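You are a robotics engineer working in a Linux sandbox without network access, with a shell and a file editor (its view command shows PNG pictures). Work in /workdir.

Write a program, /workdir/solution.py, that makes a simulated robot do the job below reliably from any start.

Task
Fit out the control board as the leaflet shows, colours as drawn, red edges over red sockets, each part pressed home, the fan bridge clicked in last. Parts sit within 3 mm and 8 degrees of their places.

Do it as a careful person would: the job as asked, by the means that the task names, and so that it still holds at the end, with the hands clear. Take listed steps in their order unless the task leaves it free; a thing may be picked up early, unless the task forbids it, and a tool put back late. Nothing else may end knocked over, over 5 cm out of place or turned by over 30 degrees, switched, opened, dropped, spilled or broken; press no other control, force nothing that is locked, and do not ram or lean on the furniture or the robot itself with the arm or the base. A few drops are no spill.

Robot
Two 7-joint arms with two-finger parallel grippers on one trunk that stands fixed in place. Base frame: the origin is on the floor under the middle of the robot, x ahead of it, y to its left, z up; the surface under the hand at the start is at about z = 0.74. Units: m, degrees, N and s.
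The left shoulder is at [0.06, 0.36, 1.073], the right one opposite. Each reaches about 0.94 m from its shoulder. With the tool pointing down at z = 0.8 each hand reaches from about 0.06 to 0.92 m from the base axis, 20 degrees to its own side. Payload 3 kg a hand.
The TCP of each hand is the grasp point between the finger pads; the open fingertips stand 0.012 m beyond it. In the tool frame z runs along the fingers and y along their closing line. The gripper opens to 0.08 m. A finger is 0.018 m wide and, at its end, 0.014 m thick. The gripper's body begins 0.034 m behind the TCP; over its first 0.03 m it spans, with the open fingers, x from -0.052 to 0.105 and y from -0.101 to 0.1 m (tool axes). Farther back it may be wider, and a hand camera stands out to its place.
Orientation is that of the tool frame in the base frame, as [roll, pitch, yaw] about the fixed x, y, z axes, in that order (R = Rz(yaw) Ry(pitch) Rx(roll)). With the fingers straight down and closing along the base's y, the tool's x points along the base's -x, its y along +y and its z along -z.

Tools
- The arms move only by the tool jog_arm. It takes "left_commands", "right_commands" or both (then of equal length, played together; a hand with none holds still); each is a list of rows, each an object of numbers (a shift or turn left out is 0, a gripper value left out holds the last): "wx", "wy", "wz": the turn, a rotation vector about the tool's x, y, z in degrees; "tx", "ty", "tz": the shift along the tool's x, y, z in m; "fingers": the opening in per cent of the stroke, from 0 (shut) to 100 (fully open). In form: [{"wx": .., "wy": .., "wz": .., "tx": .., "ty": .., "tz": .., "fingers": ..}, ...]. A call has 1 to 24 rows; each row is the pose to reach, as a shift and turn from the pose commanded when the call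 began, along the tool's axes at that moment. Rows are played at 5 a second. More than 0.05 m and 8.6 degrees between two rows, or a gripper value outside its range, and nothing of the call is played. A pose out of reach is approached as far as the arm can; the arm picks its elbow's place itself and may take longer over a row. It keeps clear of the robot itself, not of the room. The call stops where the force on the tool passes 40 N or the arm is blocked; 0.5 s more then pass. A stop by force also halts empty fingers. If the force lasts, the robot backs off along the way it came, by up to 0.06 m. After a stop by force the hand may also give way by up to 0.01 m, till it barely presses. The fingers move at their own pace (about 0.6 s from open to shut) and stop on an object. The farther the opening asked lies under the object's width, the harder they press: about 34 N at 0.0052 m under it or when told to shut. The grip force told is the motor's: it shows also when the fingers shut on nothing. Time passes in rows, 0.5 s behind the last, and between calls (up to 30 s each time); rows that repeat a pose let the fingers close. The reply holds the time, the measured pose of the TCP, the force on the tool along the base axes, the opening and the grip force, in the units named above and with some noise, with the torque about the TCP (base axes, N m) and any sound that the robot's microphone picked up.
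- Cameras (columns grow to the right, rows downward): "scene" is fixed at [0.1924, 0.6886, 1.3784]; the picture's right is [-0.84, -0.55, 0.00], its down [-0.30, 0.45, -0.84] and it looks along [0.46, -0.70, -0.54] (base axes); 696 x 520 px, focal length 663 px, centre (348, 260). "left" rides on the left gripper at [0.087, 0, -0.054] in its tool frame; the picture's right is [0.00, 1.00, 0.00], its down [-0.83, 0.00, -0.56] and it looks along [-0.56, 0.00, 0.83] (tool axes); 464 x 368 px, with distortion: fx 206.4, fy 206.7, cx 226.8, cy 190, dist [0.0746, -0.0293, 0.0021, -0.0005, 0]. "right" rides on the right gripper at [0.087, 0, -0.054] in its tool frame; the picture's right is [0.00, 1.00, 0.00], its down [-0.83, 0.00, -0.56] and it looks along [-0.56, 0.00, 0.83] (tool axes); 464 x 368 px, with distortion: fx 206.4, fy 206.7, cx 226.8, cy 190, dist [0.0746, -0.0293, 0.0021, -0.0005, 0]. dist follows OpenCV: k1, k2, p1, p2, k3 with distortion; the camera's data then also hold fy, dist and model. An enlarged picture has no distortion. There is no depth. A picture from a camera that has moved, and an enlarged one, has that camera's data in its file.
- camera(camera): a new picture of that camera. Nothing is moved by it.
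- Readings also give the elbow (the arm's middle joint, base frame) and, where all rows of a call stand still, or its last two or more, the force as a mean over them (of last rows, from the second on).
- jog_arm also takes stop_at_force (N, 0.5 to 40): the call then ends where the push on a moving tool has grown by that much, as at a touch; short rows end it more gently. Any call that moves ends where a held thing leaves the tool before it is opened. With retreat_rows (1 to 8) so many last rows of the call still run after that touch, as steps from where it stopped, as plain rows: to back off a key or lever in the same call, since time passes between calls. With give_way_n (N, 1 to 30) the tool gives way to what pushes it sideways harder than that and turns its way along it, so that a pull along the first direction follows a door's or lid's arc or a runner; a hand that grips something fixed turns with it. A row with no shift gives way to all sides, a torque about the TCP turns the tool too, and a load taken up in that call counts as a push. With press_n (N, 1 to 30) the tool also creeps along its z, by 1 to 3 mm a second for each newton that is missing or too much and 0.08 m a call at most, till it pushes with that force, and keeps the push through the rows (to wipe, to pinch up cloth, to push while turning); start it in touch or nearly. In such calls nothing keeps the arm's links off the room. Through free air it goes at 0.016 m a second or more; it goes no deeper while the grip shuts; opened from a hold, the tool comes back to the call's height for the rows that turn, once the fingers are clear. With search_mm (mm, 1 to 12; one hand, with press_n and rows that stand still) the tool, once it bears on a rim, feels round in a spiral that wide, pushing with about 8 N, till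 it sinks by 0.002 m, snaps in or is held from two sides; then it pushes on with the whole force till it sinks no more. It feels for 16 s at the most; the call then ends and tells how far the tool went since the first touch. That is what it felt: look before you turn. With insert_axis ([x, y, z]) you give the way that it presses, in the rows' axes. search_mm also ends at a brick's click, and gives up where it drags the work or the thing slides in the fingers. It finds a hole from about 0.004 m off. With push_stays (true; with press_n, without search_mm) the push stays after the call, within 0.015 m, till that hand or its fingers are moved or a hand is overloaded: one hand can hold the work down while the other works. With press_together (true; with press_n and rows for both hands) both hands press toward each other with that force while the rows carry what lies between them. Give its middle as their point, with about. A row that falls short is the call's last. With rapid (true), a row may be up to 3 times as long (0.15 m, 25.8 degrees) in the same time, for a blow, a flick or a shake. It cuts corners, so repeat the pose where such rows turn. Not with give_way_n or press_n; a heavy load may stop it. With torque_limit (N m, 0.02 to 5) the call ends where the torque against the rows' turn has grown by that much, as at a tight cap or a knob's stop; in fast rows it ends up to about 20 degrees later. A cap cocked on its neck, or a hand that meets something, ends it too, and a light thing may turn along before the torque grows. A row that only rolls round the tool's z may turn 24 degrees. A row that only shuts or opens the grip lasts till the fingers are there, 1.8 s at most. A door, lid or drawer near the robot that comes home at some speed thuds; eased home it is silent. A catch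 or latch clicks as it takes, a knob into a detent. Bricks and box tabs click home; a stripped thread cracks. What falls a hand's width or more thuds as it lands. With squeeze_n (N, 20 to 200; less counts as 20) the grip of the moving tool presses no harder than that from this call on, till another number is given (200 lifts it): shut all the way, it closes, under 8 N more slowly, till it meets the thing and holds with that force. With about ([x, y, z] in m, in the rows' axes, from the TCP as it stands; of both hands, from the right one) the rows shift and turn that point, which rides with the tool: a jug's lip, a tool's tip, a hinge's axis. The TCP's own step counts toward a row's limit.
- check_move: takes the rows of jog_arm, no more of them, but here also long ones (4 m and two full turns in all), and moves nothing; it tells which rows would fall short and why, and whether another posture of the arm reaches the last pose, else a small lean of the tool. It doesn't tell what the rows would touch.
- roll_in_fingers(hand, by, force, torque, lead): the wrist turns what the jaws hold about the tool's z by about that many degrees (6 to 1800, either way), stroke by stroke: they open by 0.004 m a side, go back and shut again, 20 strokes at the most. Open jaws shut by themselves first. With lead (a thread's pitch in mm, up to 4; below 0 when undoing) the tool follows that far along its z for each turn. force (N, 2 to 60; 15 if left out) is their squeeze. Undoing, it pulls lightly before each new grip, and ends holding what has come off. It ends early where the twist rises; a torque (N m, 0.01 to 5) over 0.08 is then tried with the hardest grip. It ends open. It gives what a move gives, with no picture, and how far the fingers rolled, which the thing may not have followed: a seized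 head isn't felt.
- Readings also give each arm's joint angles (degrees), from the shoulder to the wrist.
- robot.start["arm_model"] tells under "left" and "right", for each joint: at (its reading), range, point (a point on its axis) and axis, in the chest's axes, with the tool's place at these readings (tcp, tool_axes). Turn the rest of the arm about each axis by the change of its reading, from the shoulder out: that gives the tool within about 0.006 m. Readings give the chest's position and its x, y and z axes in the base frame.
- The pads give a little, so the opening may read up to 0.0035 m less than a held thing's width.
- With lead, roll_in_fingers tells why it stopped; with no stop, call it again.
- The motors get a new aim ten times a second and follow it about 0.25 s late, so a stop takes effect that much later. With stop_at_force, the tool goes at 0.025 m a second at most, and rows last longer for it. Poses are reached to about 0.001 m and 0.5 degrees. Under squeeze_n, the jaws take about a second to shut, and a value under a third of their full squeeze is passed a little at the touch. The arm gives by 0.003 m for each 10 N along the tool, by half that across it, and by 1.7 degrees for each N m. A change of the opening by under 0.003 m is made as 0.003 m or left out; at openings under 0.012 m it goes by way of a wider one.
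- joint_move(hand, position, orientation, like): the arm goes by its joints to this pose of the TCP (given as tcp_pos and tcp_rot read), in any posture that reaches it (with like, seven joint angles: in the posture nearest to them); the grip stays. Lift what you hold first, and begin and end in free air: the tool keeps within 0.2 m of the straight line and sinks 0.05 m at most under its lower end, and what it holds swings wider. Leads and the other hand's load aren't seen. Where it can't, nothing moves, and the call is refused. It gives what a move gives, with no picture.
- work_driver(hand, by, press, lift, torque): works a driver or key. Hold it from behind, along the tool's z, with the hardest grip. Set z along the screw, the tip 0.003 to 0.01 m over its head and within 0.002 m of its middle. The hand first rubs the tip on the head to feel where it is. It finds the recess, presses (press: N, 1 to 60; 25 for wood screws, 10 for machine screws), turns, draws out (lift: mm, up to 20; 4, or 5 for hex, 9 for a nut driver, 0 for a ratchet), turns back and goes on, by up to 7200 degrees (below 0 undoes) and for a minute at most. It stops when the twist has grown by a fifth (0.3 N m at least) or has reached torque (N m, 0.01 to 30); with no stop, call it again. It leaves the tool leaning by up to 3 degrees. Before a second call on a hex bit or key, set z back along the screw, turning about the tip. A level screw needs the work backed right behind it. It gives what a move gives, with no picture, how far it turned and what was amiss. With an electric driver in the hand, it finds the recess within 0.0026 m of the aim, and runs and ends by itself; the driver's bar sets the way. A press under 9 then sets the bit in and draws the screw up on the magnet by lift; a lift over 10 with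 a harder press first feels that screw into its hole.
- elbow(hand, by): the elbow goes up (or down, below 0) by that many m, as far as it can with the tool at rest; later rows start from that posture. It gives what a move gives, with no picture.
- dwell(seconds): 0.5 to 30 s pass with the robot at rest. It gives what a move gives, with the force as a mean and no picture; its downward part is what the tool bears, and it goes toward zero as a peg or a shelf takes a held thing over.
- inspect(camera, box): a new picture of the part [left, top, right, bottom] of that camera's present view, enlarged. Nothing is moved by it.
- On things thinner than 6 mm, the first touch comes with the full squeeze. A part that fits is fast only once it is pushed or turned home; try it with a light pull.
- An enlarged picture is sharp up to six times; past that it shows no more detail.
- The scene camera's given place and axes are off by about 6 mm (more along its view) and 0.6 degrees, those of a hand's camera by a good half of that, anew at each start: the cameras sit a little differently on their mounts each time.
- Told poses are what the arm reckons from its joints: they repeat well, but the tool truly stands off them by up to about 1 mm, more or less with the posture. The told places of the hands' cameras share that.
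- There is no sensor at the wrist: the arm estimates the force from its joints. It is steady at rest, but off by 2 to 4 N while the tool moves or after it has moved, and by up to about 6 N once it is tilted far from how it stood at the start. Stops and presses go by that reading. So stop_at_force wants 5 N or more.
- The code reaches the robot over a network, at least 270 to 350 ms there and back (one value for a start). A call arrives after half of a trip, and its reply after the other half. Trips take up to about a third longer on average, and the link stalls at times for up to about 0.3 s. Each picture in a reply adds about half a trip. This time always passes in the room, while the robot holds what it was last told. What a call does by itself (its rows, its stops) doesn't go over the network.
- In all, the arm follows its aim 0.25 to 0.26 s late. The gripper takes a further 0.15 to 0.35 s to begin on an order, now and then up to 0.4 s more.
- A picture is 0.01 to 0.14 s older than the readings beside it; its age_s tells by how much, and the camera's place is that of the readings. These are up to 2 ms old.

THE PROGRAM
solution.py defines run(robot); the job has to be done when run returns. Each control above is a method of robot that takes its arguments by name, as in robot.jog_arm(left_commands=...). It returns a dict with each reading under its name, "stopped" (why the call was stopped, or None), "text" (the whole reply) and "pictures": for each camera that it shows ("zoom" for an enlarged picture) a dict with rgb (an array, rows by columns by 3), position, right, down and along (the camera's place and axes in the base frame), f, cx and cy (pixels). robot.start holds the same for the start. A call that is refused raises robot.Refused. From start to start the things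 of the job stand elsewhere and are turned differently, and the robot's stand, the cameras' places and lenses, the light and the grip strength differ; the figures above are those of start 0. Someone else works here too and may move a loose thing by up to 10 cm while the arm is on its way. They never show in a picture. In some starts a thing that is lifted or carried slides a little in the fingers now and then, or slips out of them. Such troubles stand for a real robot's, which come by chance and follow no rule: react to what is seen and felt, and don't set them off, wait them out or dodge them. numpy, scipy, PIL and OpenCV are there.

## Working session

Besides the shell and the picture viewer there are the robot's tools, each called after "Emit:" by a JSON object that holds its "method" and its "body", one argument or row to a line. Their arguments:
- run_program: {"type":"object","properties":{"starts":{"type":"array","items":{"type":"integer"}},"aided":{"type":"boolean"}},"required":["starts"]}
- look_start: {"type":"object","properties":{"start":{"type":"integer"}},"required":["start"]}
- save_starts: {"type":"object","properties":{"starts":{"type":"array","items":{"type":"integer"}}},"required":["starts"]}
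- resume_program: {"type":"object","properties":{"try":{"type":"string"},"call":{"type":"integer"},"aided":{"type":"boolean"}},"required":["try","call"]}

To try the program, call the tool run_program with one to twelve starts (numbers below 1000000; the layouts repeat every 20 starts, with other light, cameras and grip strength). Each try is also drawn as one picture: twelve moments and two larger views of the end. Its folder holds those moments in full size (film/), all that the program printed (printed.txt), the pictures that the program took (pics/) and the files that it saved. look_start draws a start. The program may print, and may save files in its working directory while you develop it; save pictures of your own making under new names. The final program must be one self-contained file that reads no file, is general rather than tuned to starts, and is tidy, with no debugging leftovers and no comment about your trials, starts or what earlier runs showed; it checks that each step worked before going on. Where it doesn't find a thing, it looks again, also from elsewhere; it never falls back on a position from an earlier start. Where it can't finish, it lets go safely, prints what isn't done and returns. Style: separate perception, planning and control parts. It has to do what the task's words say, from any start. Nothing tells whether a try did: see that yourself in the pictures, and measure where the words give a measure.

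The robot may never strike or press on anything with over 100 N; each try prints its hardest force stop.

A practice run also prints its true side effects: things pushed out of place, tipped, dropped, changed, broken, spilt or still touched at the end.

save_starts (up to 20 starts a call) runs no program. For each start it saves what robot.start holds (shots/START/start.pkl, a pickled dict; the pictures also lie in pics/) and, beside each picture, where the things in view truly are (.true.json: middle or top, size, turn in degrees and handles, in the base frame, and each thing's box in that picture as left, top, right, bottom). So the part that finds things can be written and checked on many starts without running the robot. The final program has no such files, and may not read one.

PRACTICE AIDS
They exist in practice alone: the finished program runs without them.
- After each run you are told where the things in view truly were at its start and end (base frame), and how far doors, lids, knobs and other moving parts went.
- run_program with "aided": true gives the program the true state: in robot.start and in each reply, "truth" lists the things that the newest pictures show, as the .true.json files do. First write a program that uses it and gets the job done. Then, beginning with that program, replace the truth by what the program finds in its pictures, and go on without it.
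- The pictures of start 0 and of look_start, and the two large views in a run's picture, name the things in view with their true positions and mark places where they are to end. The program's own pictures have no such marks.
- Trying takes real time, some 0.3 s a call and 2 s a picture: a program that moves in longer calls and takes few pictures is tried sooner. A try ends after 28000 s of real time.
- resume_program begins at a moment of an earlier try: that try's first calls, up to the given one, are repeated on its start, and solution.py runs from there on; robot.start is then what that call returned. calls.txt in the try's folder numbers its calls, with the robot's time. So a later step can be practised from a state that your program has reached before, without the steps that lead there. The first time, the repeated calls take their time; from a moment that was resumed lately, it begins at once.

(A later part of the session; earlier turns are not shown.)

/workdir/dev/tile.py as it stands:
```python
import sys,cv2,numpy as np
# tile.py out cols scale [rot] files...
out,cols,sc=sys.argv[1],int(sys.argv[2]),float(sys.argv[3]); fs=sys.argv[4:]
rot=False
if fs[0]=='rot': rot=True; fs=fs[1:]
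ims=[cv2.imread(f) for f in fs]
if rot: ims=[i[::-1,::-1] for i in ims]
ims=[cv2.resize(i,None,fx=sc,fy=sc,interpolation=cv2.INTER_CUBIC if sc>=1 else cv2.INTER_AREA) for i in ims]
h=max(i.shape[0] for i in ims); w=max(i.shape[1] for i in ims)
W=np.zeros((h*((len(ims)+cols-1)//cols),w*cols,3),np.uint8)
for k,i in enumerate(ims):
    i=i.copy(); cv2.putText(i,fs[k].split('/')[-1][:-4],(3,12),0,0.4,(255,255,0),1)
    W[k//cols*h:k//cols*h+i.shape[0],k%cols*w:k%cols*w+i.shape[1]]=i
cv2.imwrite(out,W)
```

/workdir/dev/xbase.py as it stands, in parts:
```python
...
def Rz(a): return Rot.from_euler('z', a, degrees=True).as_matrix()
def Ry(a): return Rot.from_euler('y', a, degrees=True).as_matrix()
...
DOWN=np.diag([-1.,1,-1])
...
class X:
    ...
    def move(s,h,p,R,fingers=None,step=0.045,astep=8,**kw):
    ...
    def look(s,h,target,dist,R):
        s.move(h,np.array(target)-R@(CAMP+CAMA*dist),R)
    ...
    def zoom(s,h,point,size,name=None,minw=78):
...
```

View /workdir/v/a.png

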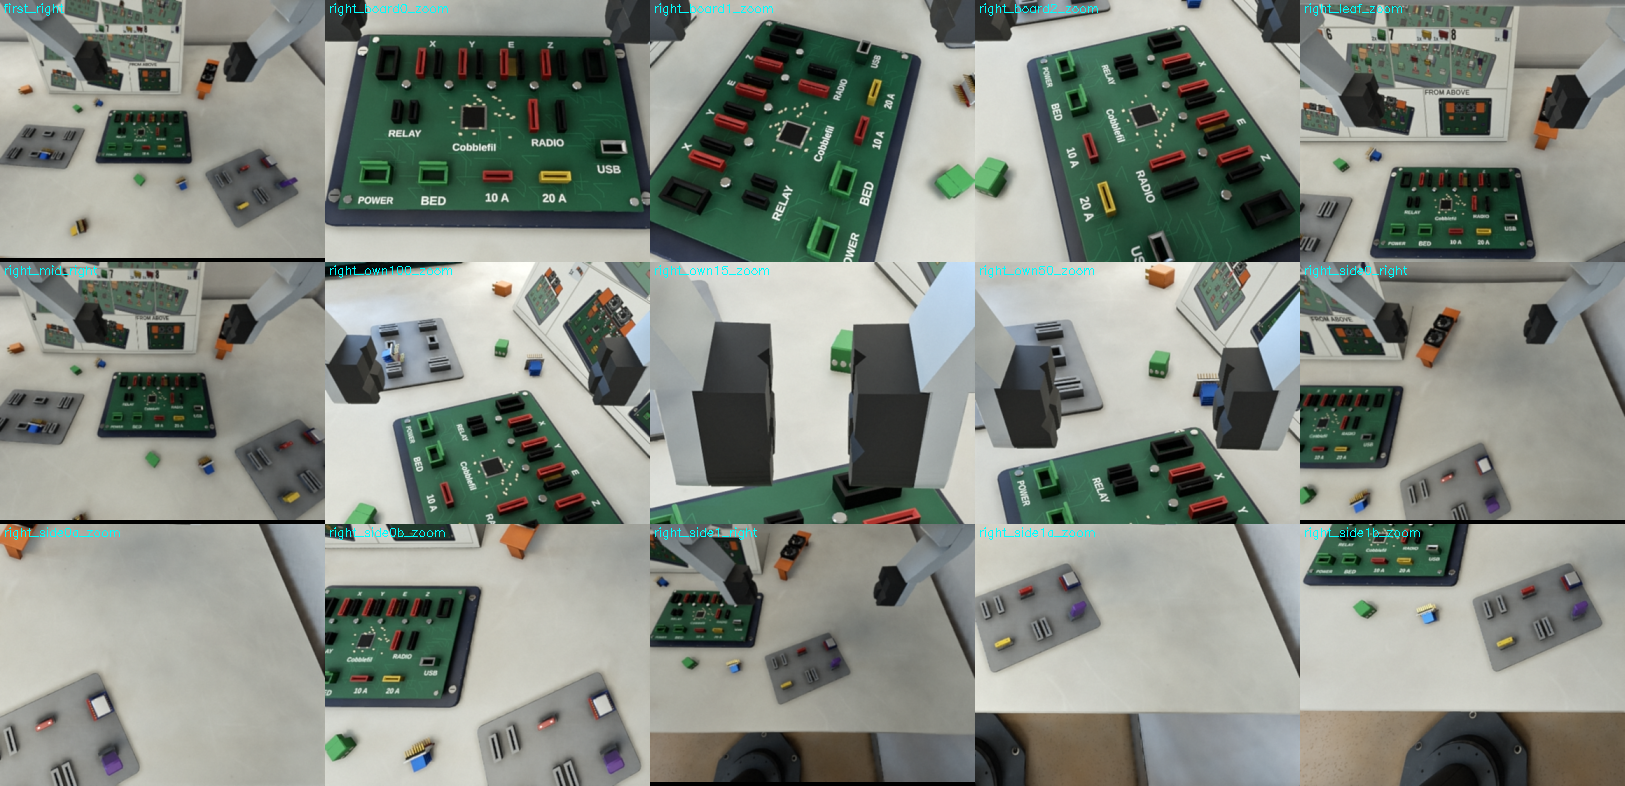

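Emit:
{"method": "run_program", "body": {
  "starts": [0,2,3,4,5,6,7,8,9,10],
  "aided": true
}}

```text
start 0: the program ran to its end; ended at 160 s after 105 calls; force stops 0; side effects: none; picture: runs/006_start0/film.png
truly, at the start (base frame, m): stepper driver middle [0.81, 0.308, 0.749], turned 140.0 degrees; terminal plug middle [0.711, 0.244, 0.751], turned 55.0 degrees; relay middle [0.71, 0.125, 0.762], turned -131.0 degrees; stepper driver middle [0.508, 0.162, 0.749], turned -142.0 degrees; terminal plug middle [0.538, -0.042, 0.747], turned -77.0 degrees; stepper driver middle [0.587, 0.025, 0.749], turned -85.0 degrees; blade fuse middle [0.57, -0.216, 0.756], turned -86.0 degrees; stepper driver middle [0.738, -0.17, 0.752], turned -94.0 degrees; firmware stick middle [0.578, -0.319, 0.766], turned -86.0 degrees; radio module middle [0.674, -0.393, 0.75], turned -67.0 degrees; blade fuse middle [0.63, -0.263, 0.756], turned -86.0 degrees; fan bridge middle [0.808, -0.375, 0.763], turned -89.0 degrees; parts holder middle [0.665, 0.168, 0.746], turned -88.0 degrees; parts holder middle [0.602, -0.265, 0.748], turned -86.0 degrees; leaflet middle [0.889, -0.022, 0.873], turned -95.0 degrees
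truly, at the end (base frame, m): stepper driver middle [0.81, 0.308, 0.749], turned 140.0 degrees; terminal plug middle [0.711, 0.244, 0.751], turned 55.0 degrees; relay middle [0.71, 0.125, 0.762], turned -131.0 degrees; stepper driver middle [0.508, 0.162, 0.749], turned -142.0 degrees; terminal plug middle [0.538, -0.042, 0.747], turned -77.0 degrees; stepper driver middle [0.587, 0.025, 0.749], turned -85.0 degrees; blade fuse middle [0.57, -0.216, 0.756], turned -86.0 degrees; stepper driver middle [0.738, -0.17, 0.752], turned -94.0 degrees; firmware stick middle [0.578, -0.319, 0.766], turned -86.0 degrees; radio module middle [0.674, -0.393, 0.75], turned -67.0 degrees; blade fuse middle [0.63, -0.263, 0.756], turned -86.0 degrees; fan bridge middle [0.808, -0.375, 0.763], turned -89.0 degrees; parts holder middle [0.602, -0.265, 0.748], turned -86.0 degrees; parts holder middle [0.665, 0.168, 0.746], turned -88.0 degrees
board [ 0.66749006 -0.05333834  0.752     ]

start 2: the program ran to its end; ended at 160 s after 105 calls; force stops 0; side effects: none; picture: runs/006_start2/film.png
truly, at the start (base frame, m): stepper driver middle [0.474, 0.074, 0.749], turned -102.0 degrees; terminal plug middle [0.717, 0.179, 0.747], turned -19.0 degrees; relay middle [0.472, -0.133, 0.748], turned 44.0 degrees; stepper driver middle [0.738, 0.04, 0.749], turned -114.0 degrees; terminal plug middle [0.765, 0.158, 0.747], turned 42.0 degrees; stepper driver middle [0.762, -0.16, 0.749], turned -42.0 degrees; blade fuse middle [0.55, -0.359, 0.756], turned -118.0 degrees; stepper driver middle [0.565, -0.474, 0.753], turned 130.0 degrees; firmware stick middle [0.502, -0.45, 0.766], turned -118.0 degrees; radio module middle [0.604, -0.029, 0.753],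 turned -132.0 degrees; blade fuse middle [0.575, -0.431, 0.756], turned -118.0 degrees; fan bridge middle [0.762, -0.45, 0.763], turned 82.0 degrees; parts holder middle [0.615, 0.085, 0.746], turned -90.0 degrees; parts holder middle [0.551, -0.418, 0.748], turned -118.0 degrees; leaflet middle [0.903, -0.117, 0.873], turned -87.0 degrees
truly, at the end (base frame, m): stepper driver middle [0.474, 0.074, 0.749], turned -102.0 degrees; terminal plug middle [0.717, 0.179, 0.747], turned -19.0 degrees; relay middle [0.472, -0.133, 0.748], turned 44.0 degrees; stepper driver middle [0.738, 0.04, 0.749], turned -114.0 degrees; terminal plug middle [0.765, 0.158, 0.747], turned 42.0 degrees; stepper driver middle [0.762, -0.16, 0.749], turned -42.0 degrees; blade fuse middle [0.55, -0.359, 0.756], turned -118.0 degrees; stepper driver middle [0.565, -0.474, 0.753], turned 130.0 degrees; firmware stick middle [0.502, -0.45, 0.766], turned -118.0 degrees; radio module middle [0.604, -0.029, 0.753], turned -132.0 degrees; blade fuse middle [0.575, -0.431, 0.756], turned -118.0 degrees; fan bridge middle [0.762, -0.45, 0.763], turned 82.0 degrees; parts holder middle [0.551, -0.418, 0.748], turned -118.0 degrees; folded teal t-shirt middle [0.643, 0.538, 0.769], turned -89.0 degrees; folded teal t-shirt middle [0.65, 0.541, 0.749], turned -91.0 degrees
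board [ 0.63086731 -0.15191193  0.752     ]

start 3: the program ran to its end; ended at 167 s after 105 calls; force stops 0; side effects: none; picture: runs/006_start3/film.png
truly, at the start (base frame, m): stepper driver middle [0.72, -0.076, 0.752], turned 0.0 degrees; terminal plug middle [0.482, -0.118, 0.747], turned 91.0 degrees; relay middle [0.468, -0.074, 0.748], turned 85.0 degrees; stepper driver middle [0.745, 0.242, 0.749], turned -51.0 degrees; terminal plug middle [0.746, 0.06, 0.747], turned 68.0 degrees; stepper driver middle [0.468, -0.025, 0.749], turned 62.0 degrees; blade fuse middle [0.583, -0.283, 0.756], turned -96.0 degrees; stepper driver middle [0.49, -0.377, 0.749], turned -49.0 degrees; firmware stick middle [0.573, -0.386, 0.766], turned -96.0 degrees; radio module middle [0.583, -0.46, 0.75], turned 64.0 degrees; blade fuse middle [0.634, -0.34, 0.756], turned -96.0 degrees; fan bridge middle [0.727, -0.413, 0.763], turned 82.0 degrees; parts holder middle [0.615, 0.185, 0.746], turned -90.0 degrees; parts holder middle [0.606, -0.337, 0.748], turned -96.0 degrees; leaflet middle [0.886, 0.039, 0.873], turned -89.0 degrees
truly, at the end (base frame, m): stepper driver middle [0.72, -0.076, 0.752], turned 0.0 degrees; terminal plug middle [0.482, -0.118, 0.747], turned 91.0 degrees; relay middle [0.468, -0.074, 0.748], turned 85.0 degrees; stepper driver middle [0.745, 0.242, 0.749], turned -51.0 degrees; terminal plug middle [0.746, 0.06, 0.747], turned 68.0 degrees; stepper driver middle [0.468, -0.025, 0.749], turned 62.0 degrees; blade fuse middle [0.583, -0.283, 0.756], turned -96.0 degrees; stepper driver middle [0.49, -0.377, 0.749], turned -49.0 degrees; firmware stick middle [0.573, -0.386, 0.766], turned -96.0 degrees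; radio module middle [0.583, -0.46, 0.75], turned 64.0 degrees; blade fuse middle [0.634, -0.34, 0.756], turned -96.0 degrees; fan bridge middle [0.727, -0.413, 0.763], turned 82.0 degrees; parts holder middle [0.606, -0.337, 0.748], turned -96.0 degrees; parts holder middle [0.615, 0.185, 0.746], turned -90.0 degrees; folded teal t-shirt middle [0.643, 0.638, 0.769], turned -89.0 degrees
board [ 0.6253582  -0.04951403  0.752     ]

start 4: the program ran to its end; ended at 151 s after 105 calls; force stops 0; side effects: none; picture: runs/006_start4/film.png
truly, at the start (base frame, m): stepper driver middle [0.369, 0.056, 0.749], turned -60.0 degrees; terminal plug middle [0.373, -0.151, 0.747], turned -54.0 degrees; relay middle [0.29, -0.156, 0.748], turned -21.0 degrees; stepper driver middle [0.317, 0.094, 0.749], turned 5.0 degrees; terminal plug middle [0.465, 0.081, 0.747], turned -140.0 degrees; stepper driver middle [0.344, 0.286, 0.749], turned 100.0 degrees; blade fuse middle [0.333, -0.25, 0.756], turned -80.0 degrees; stepper driver middle [0.274, -0.075, 0.749], turned -155.0 degrees; firmware stick middle [0.35, -0.352, 0.766], turned -80.0 degrees; radio module middle [0.376, -0.067, 0.75], turned 114.0 degrees; blade fuse middle [0.397, -0.291, 0.756], turned -80.0 degrees; fan bridge middle [0.496, -0.304, 0.763], turned -94.0 degrees; parts holder middle [0.465, 0.185, 0.746], turned -90.0 degrees; parts holder middle [0.369, -0.296, 0.748], turned -80.0 degrees; leaflet middle [0.714, -0.104, 0.873], turned -90.0 degrees
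truly, at the end (base frame, m): stepper driver middle [0.369, 0.056, 0.749], turned -60.0 degrees; terminal plug middle [0.373, -0.151, 0.747], turned -54.0 degrees; relay middle [0.29, -0.156, 0.748], turned -21.0 degrees; stepper driver middle [0.317, 0.094, 0.749], turned 5.0 degrees; terminal plug middle [0.465, 0.081, 0.747], turned -140.0 degrees; stepper driver middle [0.344, 0.286, 0.749], turned 100.0 degrees; blade fuse middle [0.333, -0.25, 0.756], turned -80.0 degrees; stepper driver middle [0.274, -0.075, 0.749], turned -155.0 degrees; firmware stick middle [0.35, -0.352, 0.766], turned -80.0 degrees; radio module middle [0.376, -0.067, 0.75], turned 114.0 degrees; blade fuse middle [0.397, -0.291, 0.756], turned -80.0 degrees; fan bridge middle [0.496, -0.304, 0.763], turned -94.0 degrees; parts holder middle [0.369, -0.296, 0.748], turned -80.0 degrees; parts holder middle [0.465, 0.185, 0.746], turned -90.0 degrees; folded teal t-shirt middle [0.494, 0.638, 0.769], turned -89.0 degrees; folded teal t-shirt middle [0.501, 0.641, 0.749], turned -91.0 degrees
board [ 0.47012655 -0.04585445  0.752     ]

start 5: the program ran to its end; ended at 159 s after 105 calls; force stops 0; side effects: none; picture: runs/006_start5/film.png
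truly, at the start (base frame, m): stepper driver middle [0.442, 0.191, 0.749], turned 51.0 degrees; terminal plug middle [0.751, 0.215, 0.747], turned 9.0 degrees; relay middle [0.67, 0.294, 0.748], turned -7.0 degrees; stepper driver middle [0.509, 0.07, 0.751], turned 90.0 degrees; terminal plug middle [0.446, 0.135, 0.747], turned 81.0 degrees; stepper driver middle [0.449, 0.312, 0.749], turned 159.0 degrees; blade fuse middle [0.46, -0.192, 0.756], turned -115.0 degrees; stepper driver middle [0.387, 0.035, 0.749], turned 143.0 degrees; firmware stick middle [0.416, -0.286, 0.766], turned -115.0 degrees; radio module middle [0.681, -0.025, 0.75], turned -78.0 degrees; blade fuse middle [0.488, -0.263, 0.756], turned -115.0 degrees; fan bridge middle [0.683, -0.35, 0.763], turned 140.0 degrees; parts holder middle [0.565, 0.185, 0.746], turned -90.0 degrees; parts holder middle [0.463, -0.251, 0.748], turned -115.0 degrees; leaflet middle [0.83, -0.041, 0.873], turned -96.0 degrees; folded teal t-shirt middle [0.594, 0.638, 0.769], turned -89.0 degrees
truly, at the end (base frame, m): stepper driver middle [0.442, 0.191, 0.749], turned 51.0 degrees; terminal plug middle [0.751, 0.215, 0.747], turned 9.0 degrees; relay middle [0.67, 0.294, 0.748], turned -7.0 degrees; stepper driver middle [0.509, 0.07, 0.751], turned 90.0 degrees; terminal plug middle [0.446, 0.135, 0.747], turned 81.0 degrees; stepper driver middle [0.449, 0.312, 0.749], turned 159.0 degrees; blade fuse middle [0.46, -0.192, 0.756], turned -115.0 degrees; stepper driver middle [0.387, 0.035, 0.749], turned 143.0 degrees; firmware stick middle [0.416, -0.286, 0.766], turned -115.0 degrees; radio module middle [0.681, -0.025, 0.75], turned -78.0 degrees; blade fuse middle [0.488, -0.263, 0.756],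 turned -115.0 degrees; fan bridge middle [0.683, -0.35, 0.763], turned 140.0 degrees; parts holder middle [0.463, -0.251, 0.748], turned -115.0 degrees; parts holder middle [0.565, 0.185, 0.746], turned -90.0 degrees; folded teal t-shirt middle [0.594, 0.638, 0.769], turned -89.0 degrees; folded teal t-shirt middle [0.601, 0.641, 0.749], turned -91.0 degrees
board [ 0.58010875 -0.04832583  0.752     ]

start 6: the program ran to its end; ended at 163 s after 105 calls; force stops 0; side effects: none; picture: runs/006_start6/film.png
truly, at the start (base frame, m): stepper driver middle [0.588, 0.158, 0.751], turned 91.0 degrees; terminal plug middle [0.653, 0.048, 0.747], turned -28.0 degrees; relay middle [0.436, -0.15, 0.748], turned 91.0 degrees; stepper driver middle [0.655, 0.163, 0.749], turned 24.0 degrees; terminal plug middle [0.467, -0.103, 0.747], turned -126.0 degrees; stepper driver middle [0.681, -0.125, 0.749], turned -120.0 degrees; blade fuse middle [0.492, -0.354, 0.756], turned -94.0 degrees; stepper driver middle [0.417, -0.242, 0.749], turned -38.0 degrees; firmware stick middle [0.485, -0.458, 0.766], turned -94.0 degrees; radio module middle [0.399, -0.403, 0.75], turned -128.0 degrees; blade fuse middle [0.545, -0.41, 0.756], turned -94.0 degrees; fan bridge middle [0.645, -0.435, 0.763], turned -100.0 degrees; parts holder middle [0.517, -0.408, 0.748], turned -94.0 degrees; parts holder middle [0.533, 0.069, 0.746], turned -89.0 degrees; leaflet middle [0.859, -0.097, 0.873], turned -105.0 degrees
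truly, at the end (base frame, m): stepper driver middle [0.588, 0.158, 0.751], turned 91.0 degrees; terminal plug middle [0.653, 0.048, 0.747], turned -28.0 degrees; relay middle [0.436, -0.15, 0.748], turned 91.0 degrees; stepper driver middle [0.655, 0.163, 0.749], turned 24.0 degrees; terminal plug middle [0.467, -0.103, 0.747], turned -126.0 degrees; stepper driver middle [0.681, -0.125, 0.749], turned -120.0 degrees; blade fuse middle [0.492, -0.354, 0.756], turned -94.0 degrees; stepper driver middle [0.417, -0.242, 0.749], turned -38.0 degrees; firmware stick middle [0.485, -0.458, 0.766], turned -94.0 degrees; radio module middle [0.399, -0.403, 0.75], turned -128.0 degrees; blade fuse middle [0.545, -0.41, 0.756], turned -94.0 degrees; fan bridge middle [0.645, -0.435, 0.763], turned -100.0 degrees; parts holder middle [0.517, -0.408, 0.748], turned -94.0 degrees; folded teal t-shirt middle [0.593, 0.538, 0.769], turned -89.0 degrees; folded teal t-shirt middle [0.6, 0.541, 0.749], turned -91.0 degrees; parts holder middle [0.533, 0.069, 0.746], turned -89.0 degrees
board [ 0.5761693  -0.15326384  0.752     ]

start 7: the program ran to its end; ended at 164 s after 105 calls; force stops 0; side effects: none; picture: runs/006_start7/film.png
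truly, at the start (base frame, m): stepper driver middle [0.527, 0.196, 0.749], turned -75.0 degrees; terminal plug middle [0.384, -0.222, 0.747], turned -173.0 degrees; relay middle [0.325, -0.187, 0.748], turned -135.0 degrees; stepper driver middle [0.351, -0.092, 0.749], turned 167.0 degrees; terminal plug middle [0.604, 0.111, 0.747], turned -56.0 degrees; stepper driver middle [0.351, -0.023, 0.749], turned -101.0 degrees; blade fuse middle [0.387, -0.333, 0.756], turned -90.0 degrees; stepper driver middle [0.476, -0.47, 0.749], turned 5.0 degrees; firmware stick middle [0.387, -0.437, 0.766], turned -90.0 degrees; radio module middle [0.342, -0.258, 0.75], turned 104.0 degrees; blade fuse middle [0.443, -0.385, 0.756], turned -90.0 degrees; fan bridge middle [0.541, -0.352, 0.763], turned 82.0 degrees; parts holder middle [0.465, 0.085, 0.746], turned -90.0 degrees; leaflet middle [0.743, -0.172, 0.873], turned -77.0 degrees; parts holder middle [0.415, -0.385, 0.748], turned -90.0 degrees
truly, at the end (base frame, m): stepper driver middle [0.527, 0.196, 0.749], turned -75.0 degrees; terminal plug middle [0.384, -0.222, 0.747], turned -173.0 degrees; relay middle [0.325, -0.187, 0.748], turned -135.0 degrees; stepper driver middle [0.351, -0.092, 0.749], turned 167.0 degrees; terminal plug middle [0.604, 0.111, 0.747], turned -56.0 degrees; stepper driver middle [0.351, -0.023, 0.749], turned -101.0 degrees; blade fuse middle [0.387, -0.333, 0.756], turned -90.0 degrees; stepper driver middle [0.476, -0.47, 0.749], turned 5.0 degrees; firmware stick middle [0.387, -0.437, 0.766], turned -90.0 degrees; radio module middle [0.342, -0.258, 0.75], turned 104.0 degrees; blade fuse middle [0.443, -0.385, 0.756], turned -90.0 degrees; fan bridge middle [0.541, -0.352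, 0.763], turned 82.0 degrees; parts holder middle [0.415, -0.385, 0.748], turned -90.0 degrees; folded teal t-shirt middle [0.493, 0.538, 0.769], turned -89.0 degrees; folded teal t-shirt middle [0.5, 0.541, 0.749], turned -91.0 degrees; parts holder middle [0.465, 0.085, 0.746], turned -90.0 degrees
board [ 0.47458273 -0.15259608  0.752     ]

start 8: the program ran to its end; ended at 158 s after 105 calls; force stops 0; side effects: none; picture: runs/006_start8/film.png
truly, at the start (base frame, m): stepper driver middle [0.385, 0.13, 0.749], turned 4.0 degrees; terminal plug middle [0.658, 0.158, 0.747], turned -19.0 degrees; relay middle [0.443, -0.015, 0.748], turned 160.0 degrees; stepper driver middle [0.473, 0.04, 0.749], turned 10.0 degrees; terminal plug middle [0.709, 0.257, 0.747], turned -177.0 degrees; stepper driver middle [0.462, 0.164, 0.749], turned 150.0 degrees; blade fuse middle [0.401, -0.211, 0.756], turned -75.0 degrees; stepper driver middle [0.567, -0.478, 0.749], turned 165.0 degrees; firmware stick middle [0.428, -0.312, 0.766], turned -75.0 degrees; radio module middle [0.436, -0.13, 0.75], turned 163.0 degrees; blade fuse middle [0.469, -0.247, 0.756], turned -75.0 degrees; fan bridge middle [0.692, -0.382, 0.763], turned 2.0 degrees; parts holder middle [0.565, 0.185, 0.746], turned -90.0 degrees; parts holder middle [0.441, -0.254, 0.748], turned -75.0 degrees; leaflet middle [0.805, -0.059, 0.873], turned -83.0 degrees
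truly, at the end (base frame, m): stepper driver middle [0.385, 0.13, 0.749], turned 4.0 degrees; terminal plug middle [0.658, 0.158, 0.747], turned -19.0 degrees; relay middle [0.443, -0.015, 0.748], turned 160.0 degrees; stepper driver middle [0.473, 0.04, 0.749], turned 10.0 degrees; terminal plug middle [0.709, 0.257, 0.747], turned -177.0 degrees; stepper driver middle [0.462, 0.164, 0.749], turned 150.0 degrees; blade fuse middle [0.401, -0.211, 0.756], turned -75.0 degrees; stepper driver middle [0.567, -0.478, 0.749], turned 165.0 degrees; firmware stick middle [0.428, -0.312, 0.766], turned -75.0 degrees; radio module middle [0.436, -0.13, 0.75], turned 163.0 degrees; blade fuse middle [0.469, -0.247, 0.756], turned -75.0 degrees; fan bridge middle [0.692, -0.382, 0.763], turned 2.0 degrees; parts holder middle [0.441, -0.254, 0.748], turned -75.0 degrees; parts holder middle [0.565, 0.185, 0.746], turned -90.0 degrees; folded teal t-shirt middle [0.593, 0.638, 0.769], turned -89.0 degrees; folded teal t-shirt middle [0.6, 0.641, 0.749], turned -91.0 degrees
board [ 0.57379126 -0.04339333  0.752     ]

start 9: the program ran to its end; ended at 159 s after 105 calls; force stops 0; side effects: none; picture: runs/006_start9/film.png
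truly, at the start (base frame, m): stepper driver middle [0.767, 0.101, 0.749], turned 51.0 degrees; terminal plug middle [0.609, 0.098, 0.749], turned 85.0 degrees; relay middle [0.507, -0.144, 0.748], turned 92.0 degrees; stepper driver middle [0.481, 0.21, 0.749], turned 147.0 degrees; terminal plug middle [0.667, 0.205, 0.751], turned 70.0 degrees; stepper driver middle [0.548, -0.03, 0.749], turned -166.0 degrees; blade fuse middle [0.63, -0.283, 0.756], turned -90.0 degrees; stepper driver middle [0.684, -0.211, 0.749], turned -52.0 degrees; firmware stick middle [0.63, -0.387, 0.766], turned -90.0 degrees; radio module middle [0.696, 0.121, 0.75], turned 160.0 degrees; blade fuse middle [0.686, -0.336, 0.756], turned -90.0 degrees; fan bridge middle [0.846, -0.269, 0.763], turned -1.0 degrees; parts holder middle [0.658, -0.335, 0.748], turned -90.0 degrees; parts holder middle [0.605, 0.187, 0.746], turned -101.0 degrees
truly, at the end (base frame, m): stepper driver middle [0.767, 0.101, 0.749], turned 51.0 degrees; terminal plug middle [0.609, 0.098, 0.749], turned 85.0 degrees; relay middle [0.507, -0.144, 0.748], turned 92.0 degrees; stepper driver middle [0.481, 0.21, 0.749], turned 147.0 degrees; terminal plug middle [0.667, 0.205, 0.751], turned 70.0 degrees; stepper driver middle [0.548, -0.03, 0.749], turned -166.0 degrees; blade fuse middle [0.63, -0.283, 0.756], turned -90.0 degrees; stepper driver middle [0.684, -0.211, 0.749], turned -52.0 degrees; firmware stick middle [0.63, -0.387, 0.766], turned -90.0 degrees; radio module middle [0.696, 0.121, 0.75], turned 160.0 degrees; blade fuse middle [0.686, -0.336, 0.756], turned -90.0 degrees; fan bridge middle [0.846, -0.269, 0.763], turned -1.0 degrees; parts holder middle [0.658, -0.335, 0.748],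 turned -90.0 degrees; parts holder middle [0.605, 0.187, 0.746], turned -101.0 degrees
board [ 0.6682009  -0.05454207  0.752     ]

start 10: the program ran to its end; ended at 161 s after 105 calls; force stops 0; side effects: none; picture: runs/006_start10/film.png
truly, at the start (base frame, m): stepper driver middle [0.705, 0.16, 0.749], turned 5.0 degrees; terminal plug middle [0.548, 0.234, 0.747], turned -22.0 degrees; relay middle [0.551, 0.174, 0.752], turned 148.0 degrees; stepper driver middle [0.401, 0.014, 0.749], turned -106.0 degrees; terminal plug middle [0.454, 0.006, 0.747], turned 105.0 degrees; stepper driver middle [0.458, 0.198, 0.749], turned -144.0 degrees; blade fuse middle [0.42, -0.289, 0.756], turned -73.0 degrees; stepper driver middle [0.451, -0.196, 0.749], turned -148.0 degrees; firmware stick middle [0.45, -0.389, 0.766], turned -73.0 degrees; radio module middle [0.436, -0.138, 0.75], turned 13.0 degrees; blade fuse middle [0.489, -0.323, 0.756], turned -73.0 degrees; fan bridge middle [0.675, -0.465, 0.763], turned 123.0 degrees; parts holder middle [0.552, 0.115, 0.746], turned -90.0 degrees; parts holder middle [0.462, -0.331, 0.748], turned -73.0 degrees; leaflet middle [0.823, -0.1, 0.873], turned -90.0 degrees
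truly, at the end (base frame, m): stepper driver middle [0.705, 0.16, 0.749], turned 5.0 degrees; terminal plug middle [0.548, 0.234, 0.747], turned -22.0 degrees; relay middle [0.551, 0.174, 0.752], turned 148.0 degrees; stepper driver middle [0.401, 0.014, 0.749], turned -106.0 degrees; terminal plug middle [0.454, 0.006, 0.747], turned 105.0 degrees; stepper driver middle [0.458, 0.198, 0.749], turned -144.0 degrees; blade fuse middle [0.42, -0.289, 0.756], turned -73.0 degrees; stepper driver middle [0.451, -0.196, 0.749], turned -148.0 degrees; firmware stick middle [0.45, -0.389, 0.766], turned -73.0 degrees; radio module middle [0.436, -0.138, 0.75], turned 13.0 degrees; blade fuse middle [0.489, -0.323, 0.756], turned -73.0 degrees; fan bridge middle [0.675, -0.465, 0.763], turned 123.0 degrees; parts holder middle [0.462, -0.331, 0.748], turned -73.0 degrees; folded teal t-shirt middle [0.593, 0.588, 0.769], turned -89.0 degrees; folded teal t-shirt middle [0.6, 0.591, 0.749], turned -91.0 degrees; parts holder middle [0.552, 0.115, 0.746], turned -90.0 degrees
board [ 0.57857041 -0.09786879  0.752     ]
```

```bash
cd /workdir; cat runs/0*/printed.txt | grep -v "^left\|^right\|^chest\|^time" | cut -c1-150 | tail -30
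```

```text
None (374, 464, 3) 768.7
None (374, 464, 3) 742.0
None (374, 464, 3) 773.3
None (374, 464, 3) 765.2
None (374, 464, 3) 744.4
None (374, 464, 3) 768.3
short 0.034791041421858133 time: 11.2
[{'name': 'stepper driver', 'centre': [0.81, 0.308, 0.749], 'size': [0.019, 0.023, 0.024], 'yaw': 140.0, 'tilt': 106, 'foot_top_z': [0.736, 0.761]}, {
1.0
<frozen runpy>:88: UserWarning: Gimbal lock detected. Setting third angle to zero since it is not possible to uniquely determine all angles.
 [ 4.500e-01 -3.000e-04  9.799e-01] [ 4.2510e-01 -8.0000e-04  1.0915e+00]
 [ 4.501e-01 -2.000e-04  9.799e-01] [ 0.4324 -0.0189  1.0914]
 [ 4.501e-01 -2.000e-04  9.799e-01] [ 0.4496 -0.0253  1.0913]
 [ 4.500e-01 -2.000e-04  9.799e-01] [ 0.4503 -0.0705  1.0703]
 [ 4.499e-01 -2.000e-04  9.800e-01] [ 0.4737 -0.0046  1.0925]
100 0.0801 0.1
50 0.04 0.0
25 0.0199 0.0
0 0.0 26.4
board [ 0.52106834 -0.04505241  0.752     ]
board [ 0.66749006 -0.05333834  0.752     ]
board [ 0.57857041 -0.09786879  0.752     ]
board [ 0.63086731 -0.15191193  0.752     ]
board [ 0.6253582  -0.04951403  0.752     ]
board [ 0.47012655 -0.04585445  0.752     ]
board [ 0.58010875 -0.04832583  0.752     ]
board [ 0.5761693  -0.15326384  0.752     ]
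board [ 0.47458273 -0.15259608  0.752     ]
board [ 0.57379126 -0.04339333  0.752     ]
board [ 0.6682009  -0.05454207  0.752     ]
```

```bash
cd /workdir; mkdir -p data; for s in 0 2 3 4 5 6 7 8 9 10; do ln -s ../runs/006_start$s data/$s; done; ln -s ../runs/005_start1 data/1; python3 dev/tile.py v/a.png 4 0.75 rot $(for s in 2 3 4 5 6 7 8 9; do echo data/$s/right_board0_zoom.png; done)
```

```text
(no output)
```

View /workdir/v/a.png

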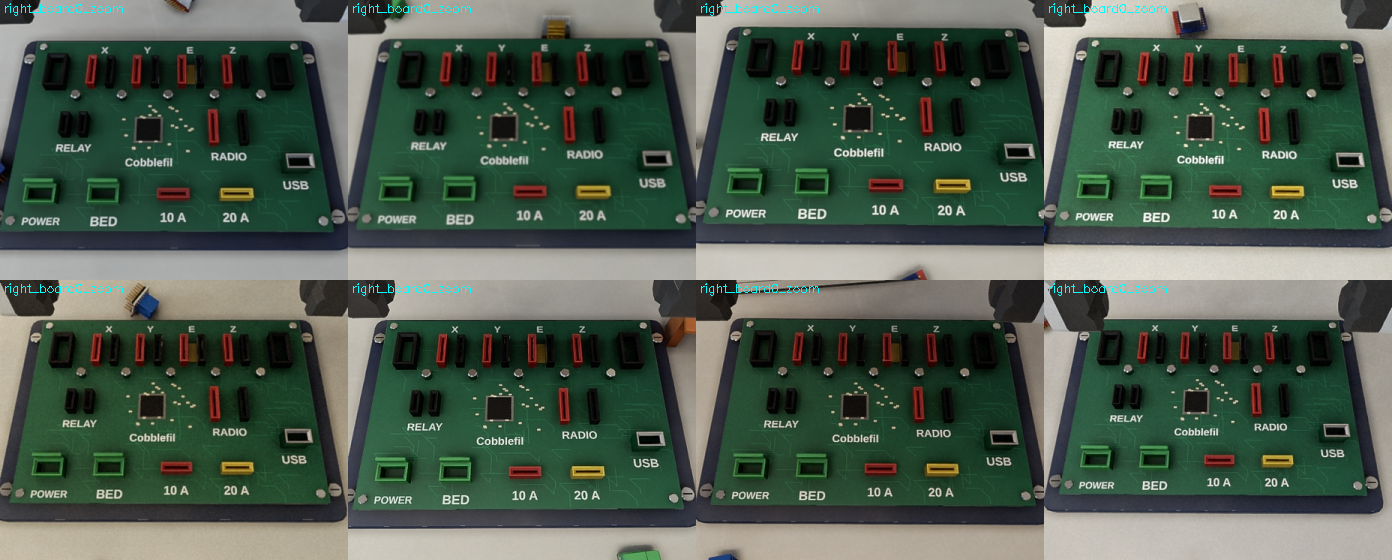

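```bash
cd /workdir; cat > dev/e5.py <<'EOF'
def run(robot):
    x=X(robot)
    x.move('left',[0.40,0.40,1.03],DOWN)
    c=np.array([0.462,-0.05,0.755])
    x.move('right',[0.42,-0.10,0.95],DOWN)
    k=0
    for a in (0,-75,75,150):
        R=Rz(a)@DOWN
        for dx,dy in ((0.03,0.055),(0.03,-0.055),(-0.035,0.055),(-0.035,-0.055)):
            p=c+[dx,dy,0]
            x.look('right',p,0.135,R) if a!=150 else x.look('right',p-[0.0,0,0],0.135,R)
            x.zoom('right',p,0.11,f'bd{k:02d}'); k+=1
    x.move('right',[0.42,-0.2,0.92],DOWN)
    p=np.array([0.496,-0.304,0.763])
    for i,a in enumerate((0,-45,-90,45,90)):
        R=Rz(a)@DOWN
        x.move('right',p+[0,0,0.11]+R@[0.10,0,0],R); x.zoom('right',p,0.19,f'br{i}')
    R=Ry(-25)@DOWN
    x.move('right',p+[-0.12,0,0.11],R)
    x.move('right',p+[-0.12,0,0.06],R)
    x.zoom('right',p,0.19,'br5'); x.zoom('right',p+[0,0.06,0],0.08,'br6')
    x.move('right',p+[-0.12,0,0.14],DOWN)
    p=np.array([0.369,-0.296,0.75])
    for i,a in enumerate((0,-70,70)):
        x.look('right',p,0.2,Rz(a)@DOWN); x.zoom('right',p,0.2,f'hr{i}')
    x.move('right',[0.40,-0.40,1.03],DOWN)
    p=np.array([0.465,0.185,0.75])
    for i,a in enumerate((0,-70,70)):
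        x.look('left',p,0.2,Rz(a)@DOWN); x.zoom('left',p,0.2,f'hl{i}')
    p=np.array([0.69,-0.104,0.87])
    for i,(a,pp) in enumerate(((0,[0.45,-0.05,1.08]),(-35,[0.5,0.12,1.08]),(-80,[0.64,0.25,1.08]))):
        x.move('left',pp,Rz(a)@Ry(-25)@DOWN); x.zoom('left',p,0.5,f'lf{i}')
EOF
cat dev/xbase.py dev/e5.py > solution.py
```

```text
(no output)
```

Emit:
{"method": "run_program", "body": {
  "starts": [4]
}}

```text
start 4: the program ran to its end; ended at 107 s after 69 calls; force stops 0; side effects: none; picture: runs/007_start4/film.png
truly, at the start (base frame, m): stepper driver middle [0.369, 0.056, 0.749], turned -60.0 degrees; terminal plug middle [0.373, -0.151, 0.747], turned -54.0 degrees; relay middle [0.29, -0.156, 0.748], turned -21.0 degrees; stepper driver middle [0.317, 0.094, 0.749], turned 5.0 degrees; terminal plug middle [0.465, 0.081, 0.747], turned -140.0 degrees; stepper driver middle [0.344, 0.286, 0.749], turned 100.0 degrees; blade fuse middle [0.333, -0.25, 0.756], turned -80.0 degrees; stepper driver middle [0.274, -0.075, 0.749], turned -155.0 degrees; firmware stick middle [0.35, -0.352, 0.766], turned -80.0 degrees; radio module middle [0.376, -0.067, 0.75], turned 114.0 degrees; blade fuse middle [0.397, -0.291, 0.756], turned -80.0 degrees; fan bridge middle [0.496, -0.304, 0.763], turned -94.0 degrees; parts holder middle [0.465, 0.185, 0.746], turned -90.0 degrees; parts holder middle [0.369, -0.296, 0.748], turned -80.0 degrees; leaflet middle [0.714, -0.104, 0.873], turned -90.0 degrees
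truly, at the end (base frame, m): stepper driver middle [0.369, 0.056, 0.749], turned -60.0 degrees; terminal plug middle [0.373, -0.151, 0.747], turned -54.0 degrees; relay middle [0.29, -0.156, 0.748], turned -21.0 degrees; stepper driver middle [0.317, 0.094, 0.749], turned 5.0 degrees; terminal plug middle [0.465, 0.081, 0.747], turned -140.0 degrees; stepper driver middle [0.344, 0.286, 0.749], turned 100.0 degrees; blade fuse middle [0.333, -0.25, 0.756], turned -80.0 degrees; stepper driver middle [0.274, -0.075, 0.749], turned -155.0 degrees; firmware stick middle [0.35, -0.352, 0.766], turned -80.0 degrees; radio module middle [0.376, -0.067, 0.75], turned 114.0 degrees; blade fuse middle [0.397, -0.291, 0.756], turned -80.0 degrees; fan bridge middle [0.496, -0.304, 0.763], turned -94.0 degrees; parts holder middle [0.369, -0.296, 0.748], turned -80.0 degrees; parts holder middle [0.465, 0.185, 0.746], turned -90.0 degrees; leaflet middle [0.714, -0.104, 0.873], turned -90.0 degrees
```

```bash
cd /workdir; cd runs/007*; python3 ../../dev/tile.py ../../v/a.png 4 0.9 rot bd0[0-4]*.png bd14*.png br[0256]*.png hr0*.png hl0*.png lf*.png
```

```text
(no output)
```

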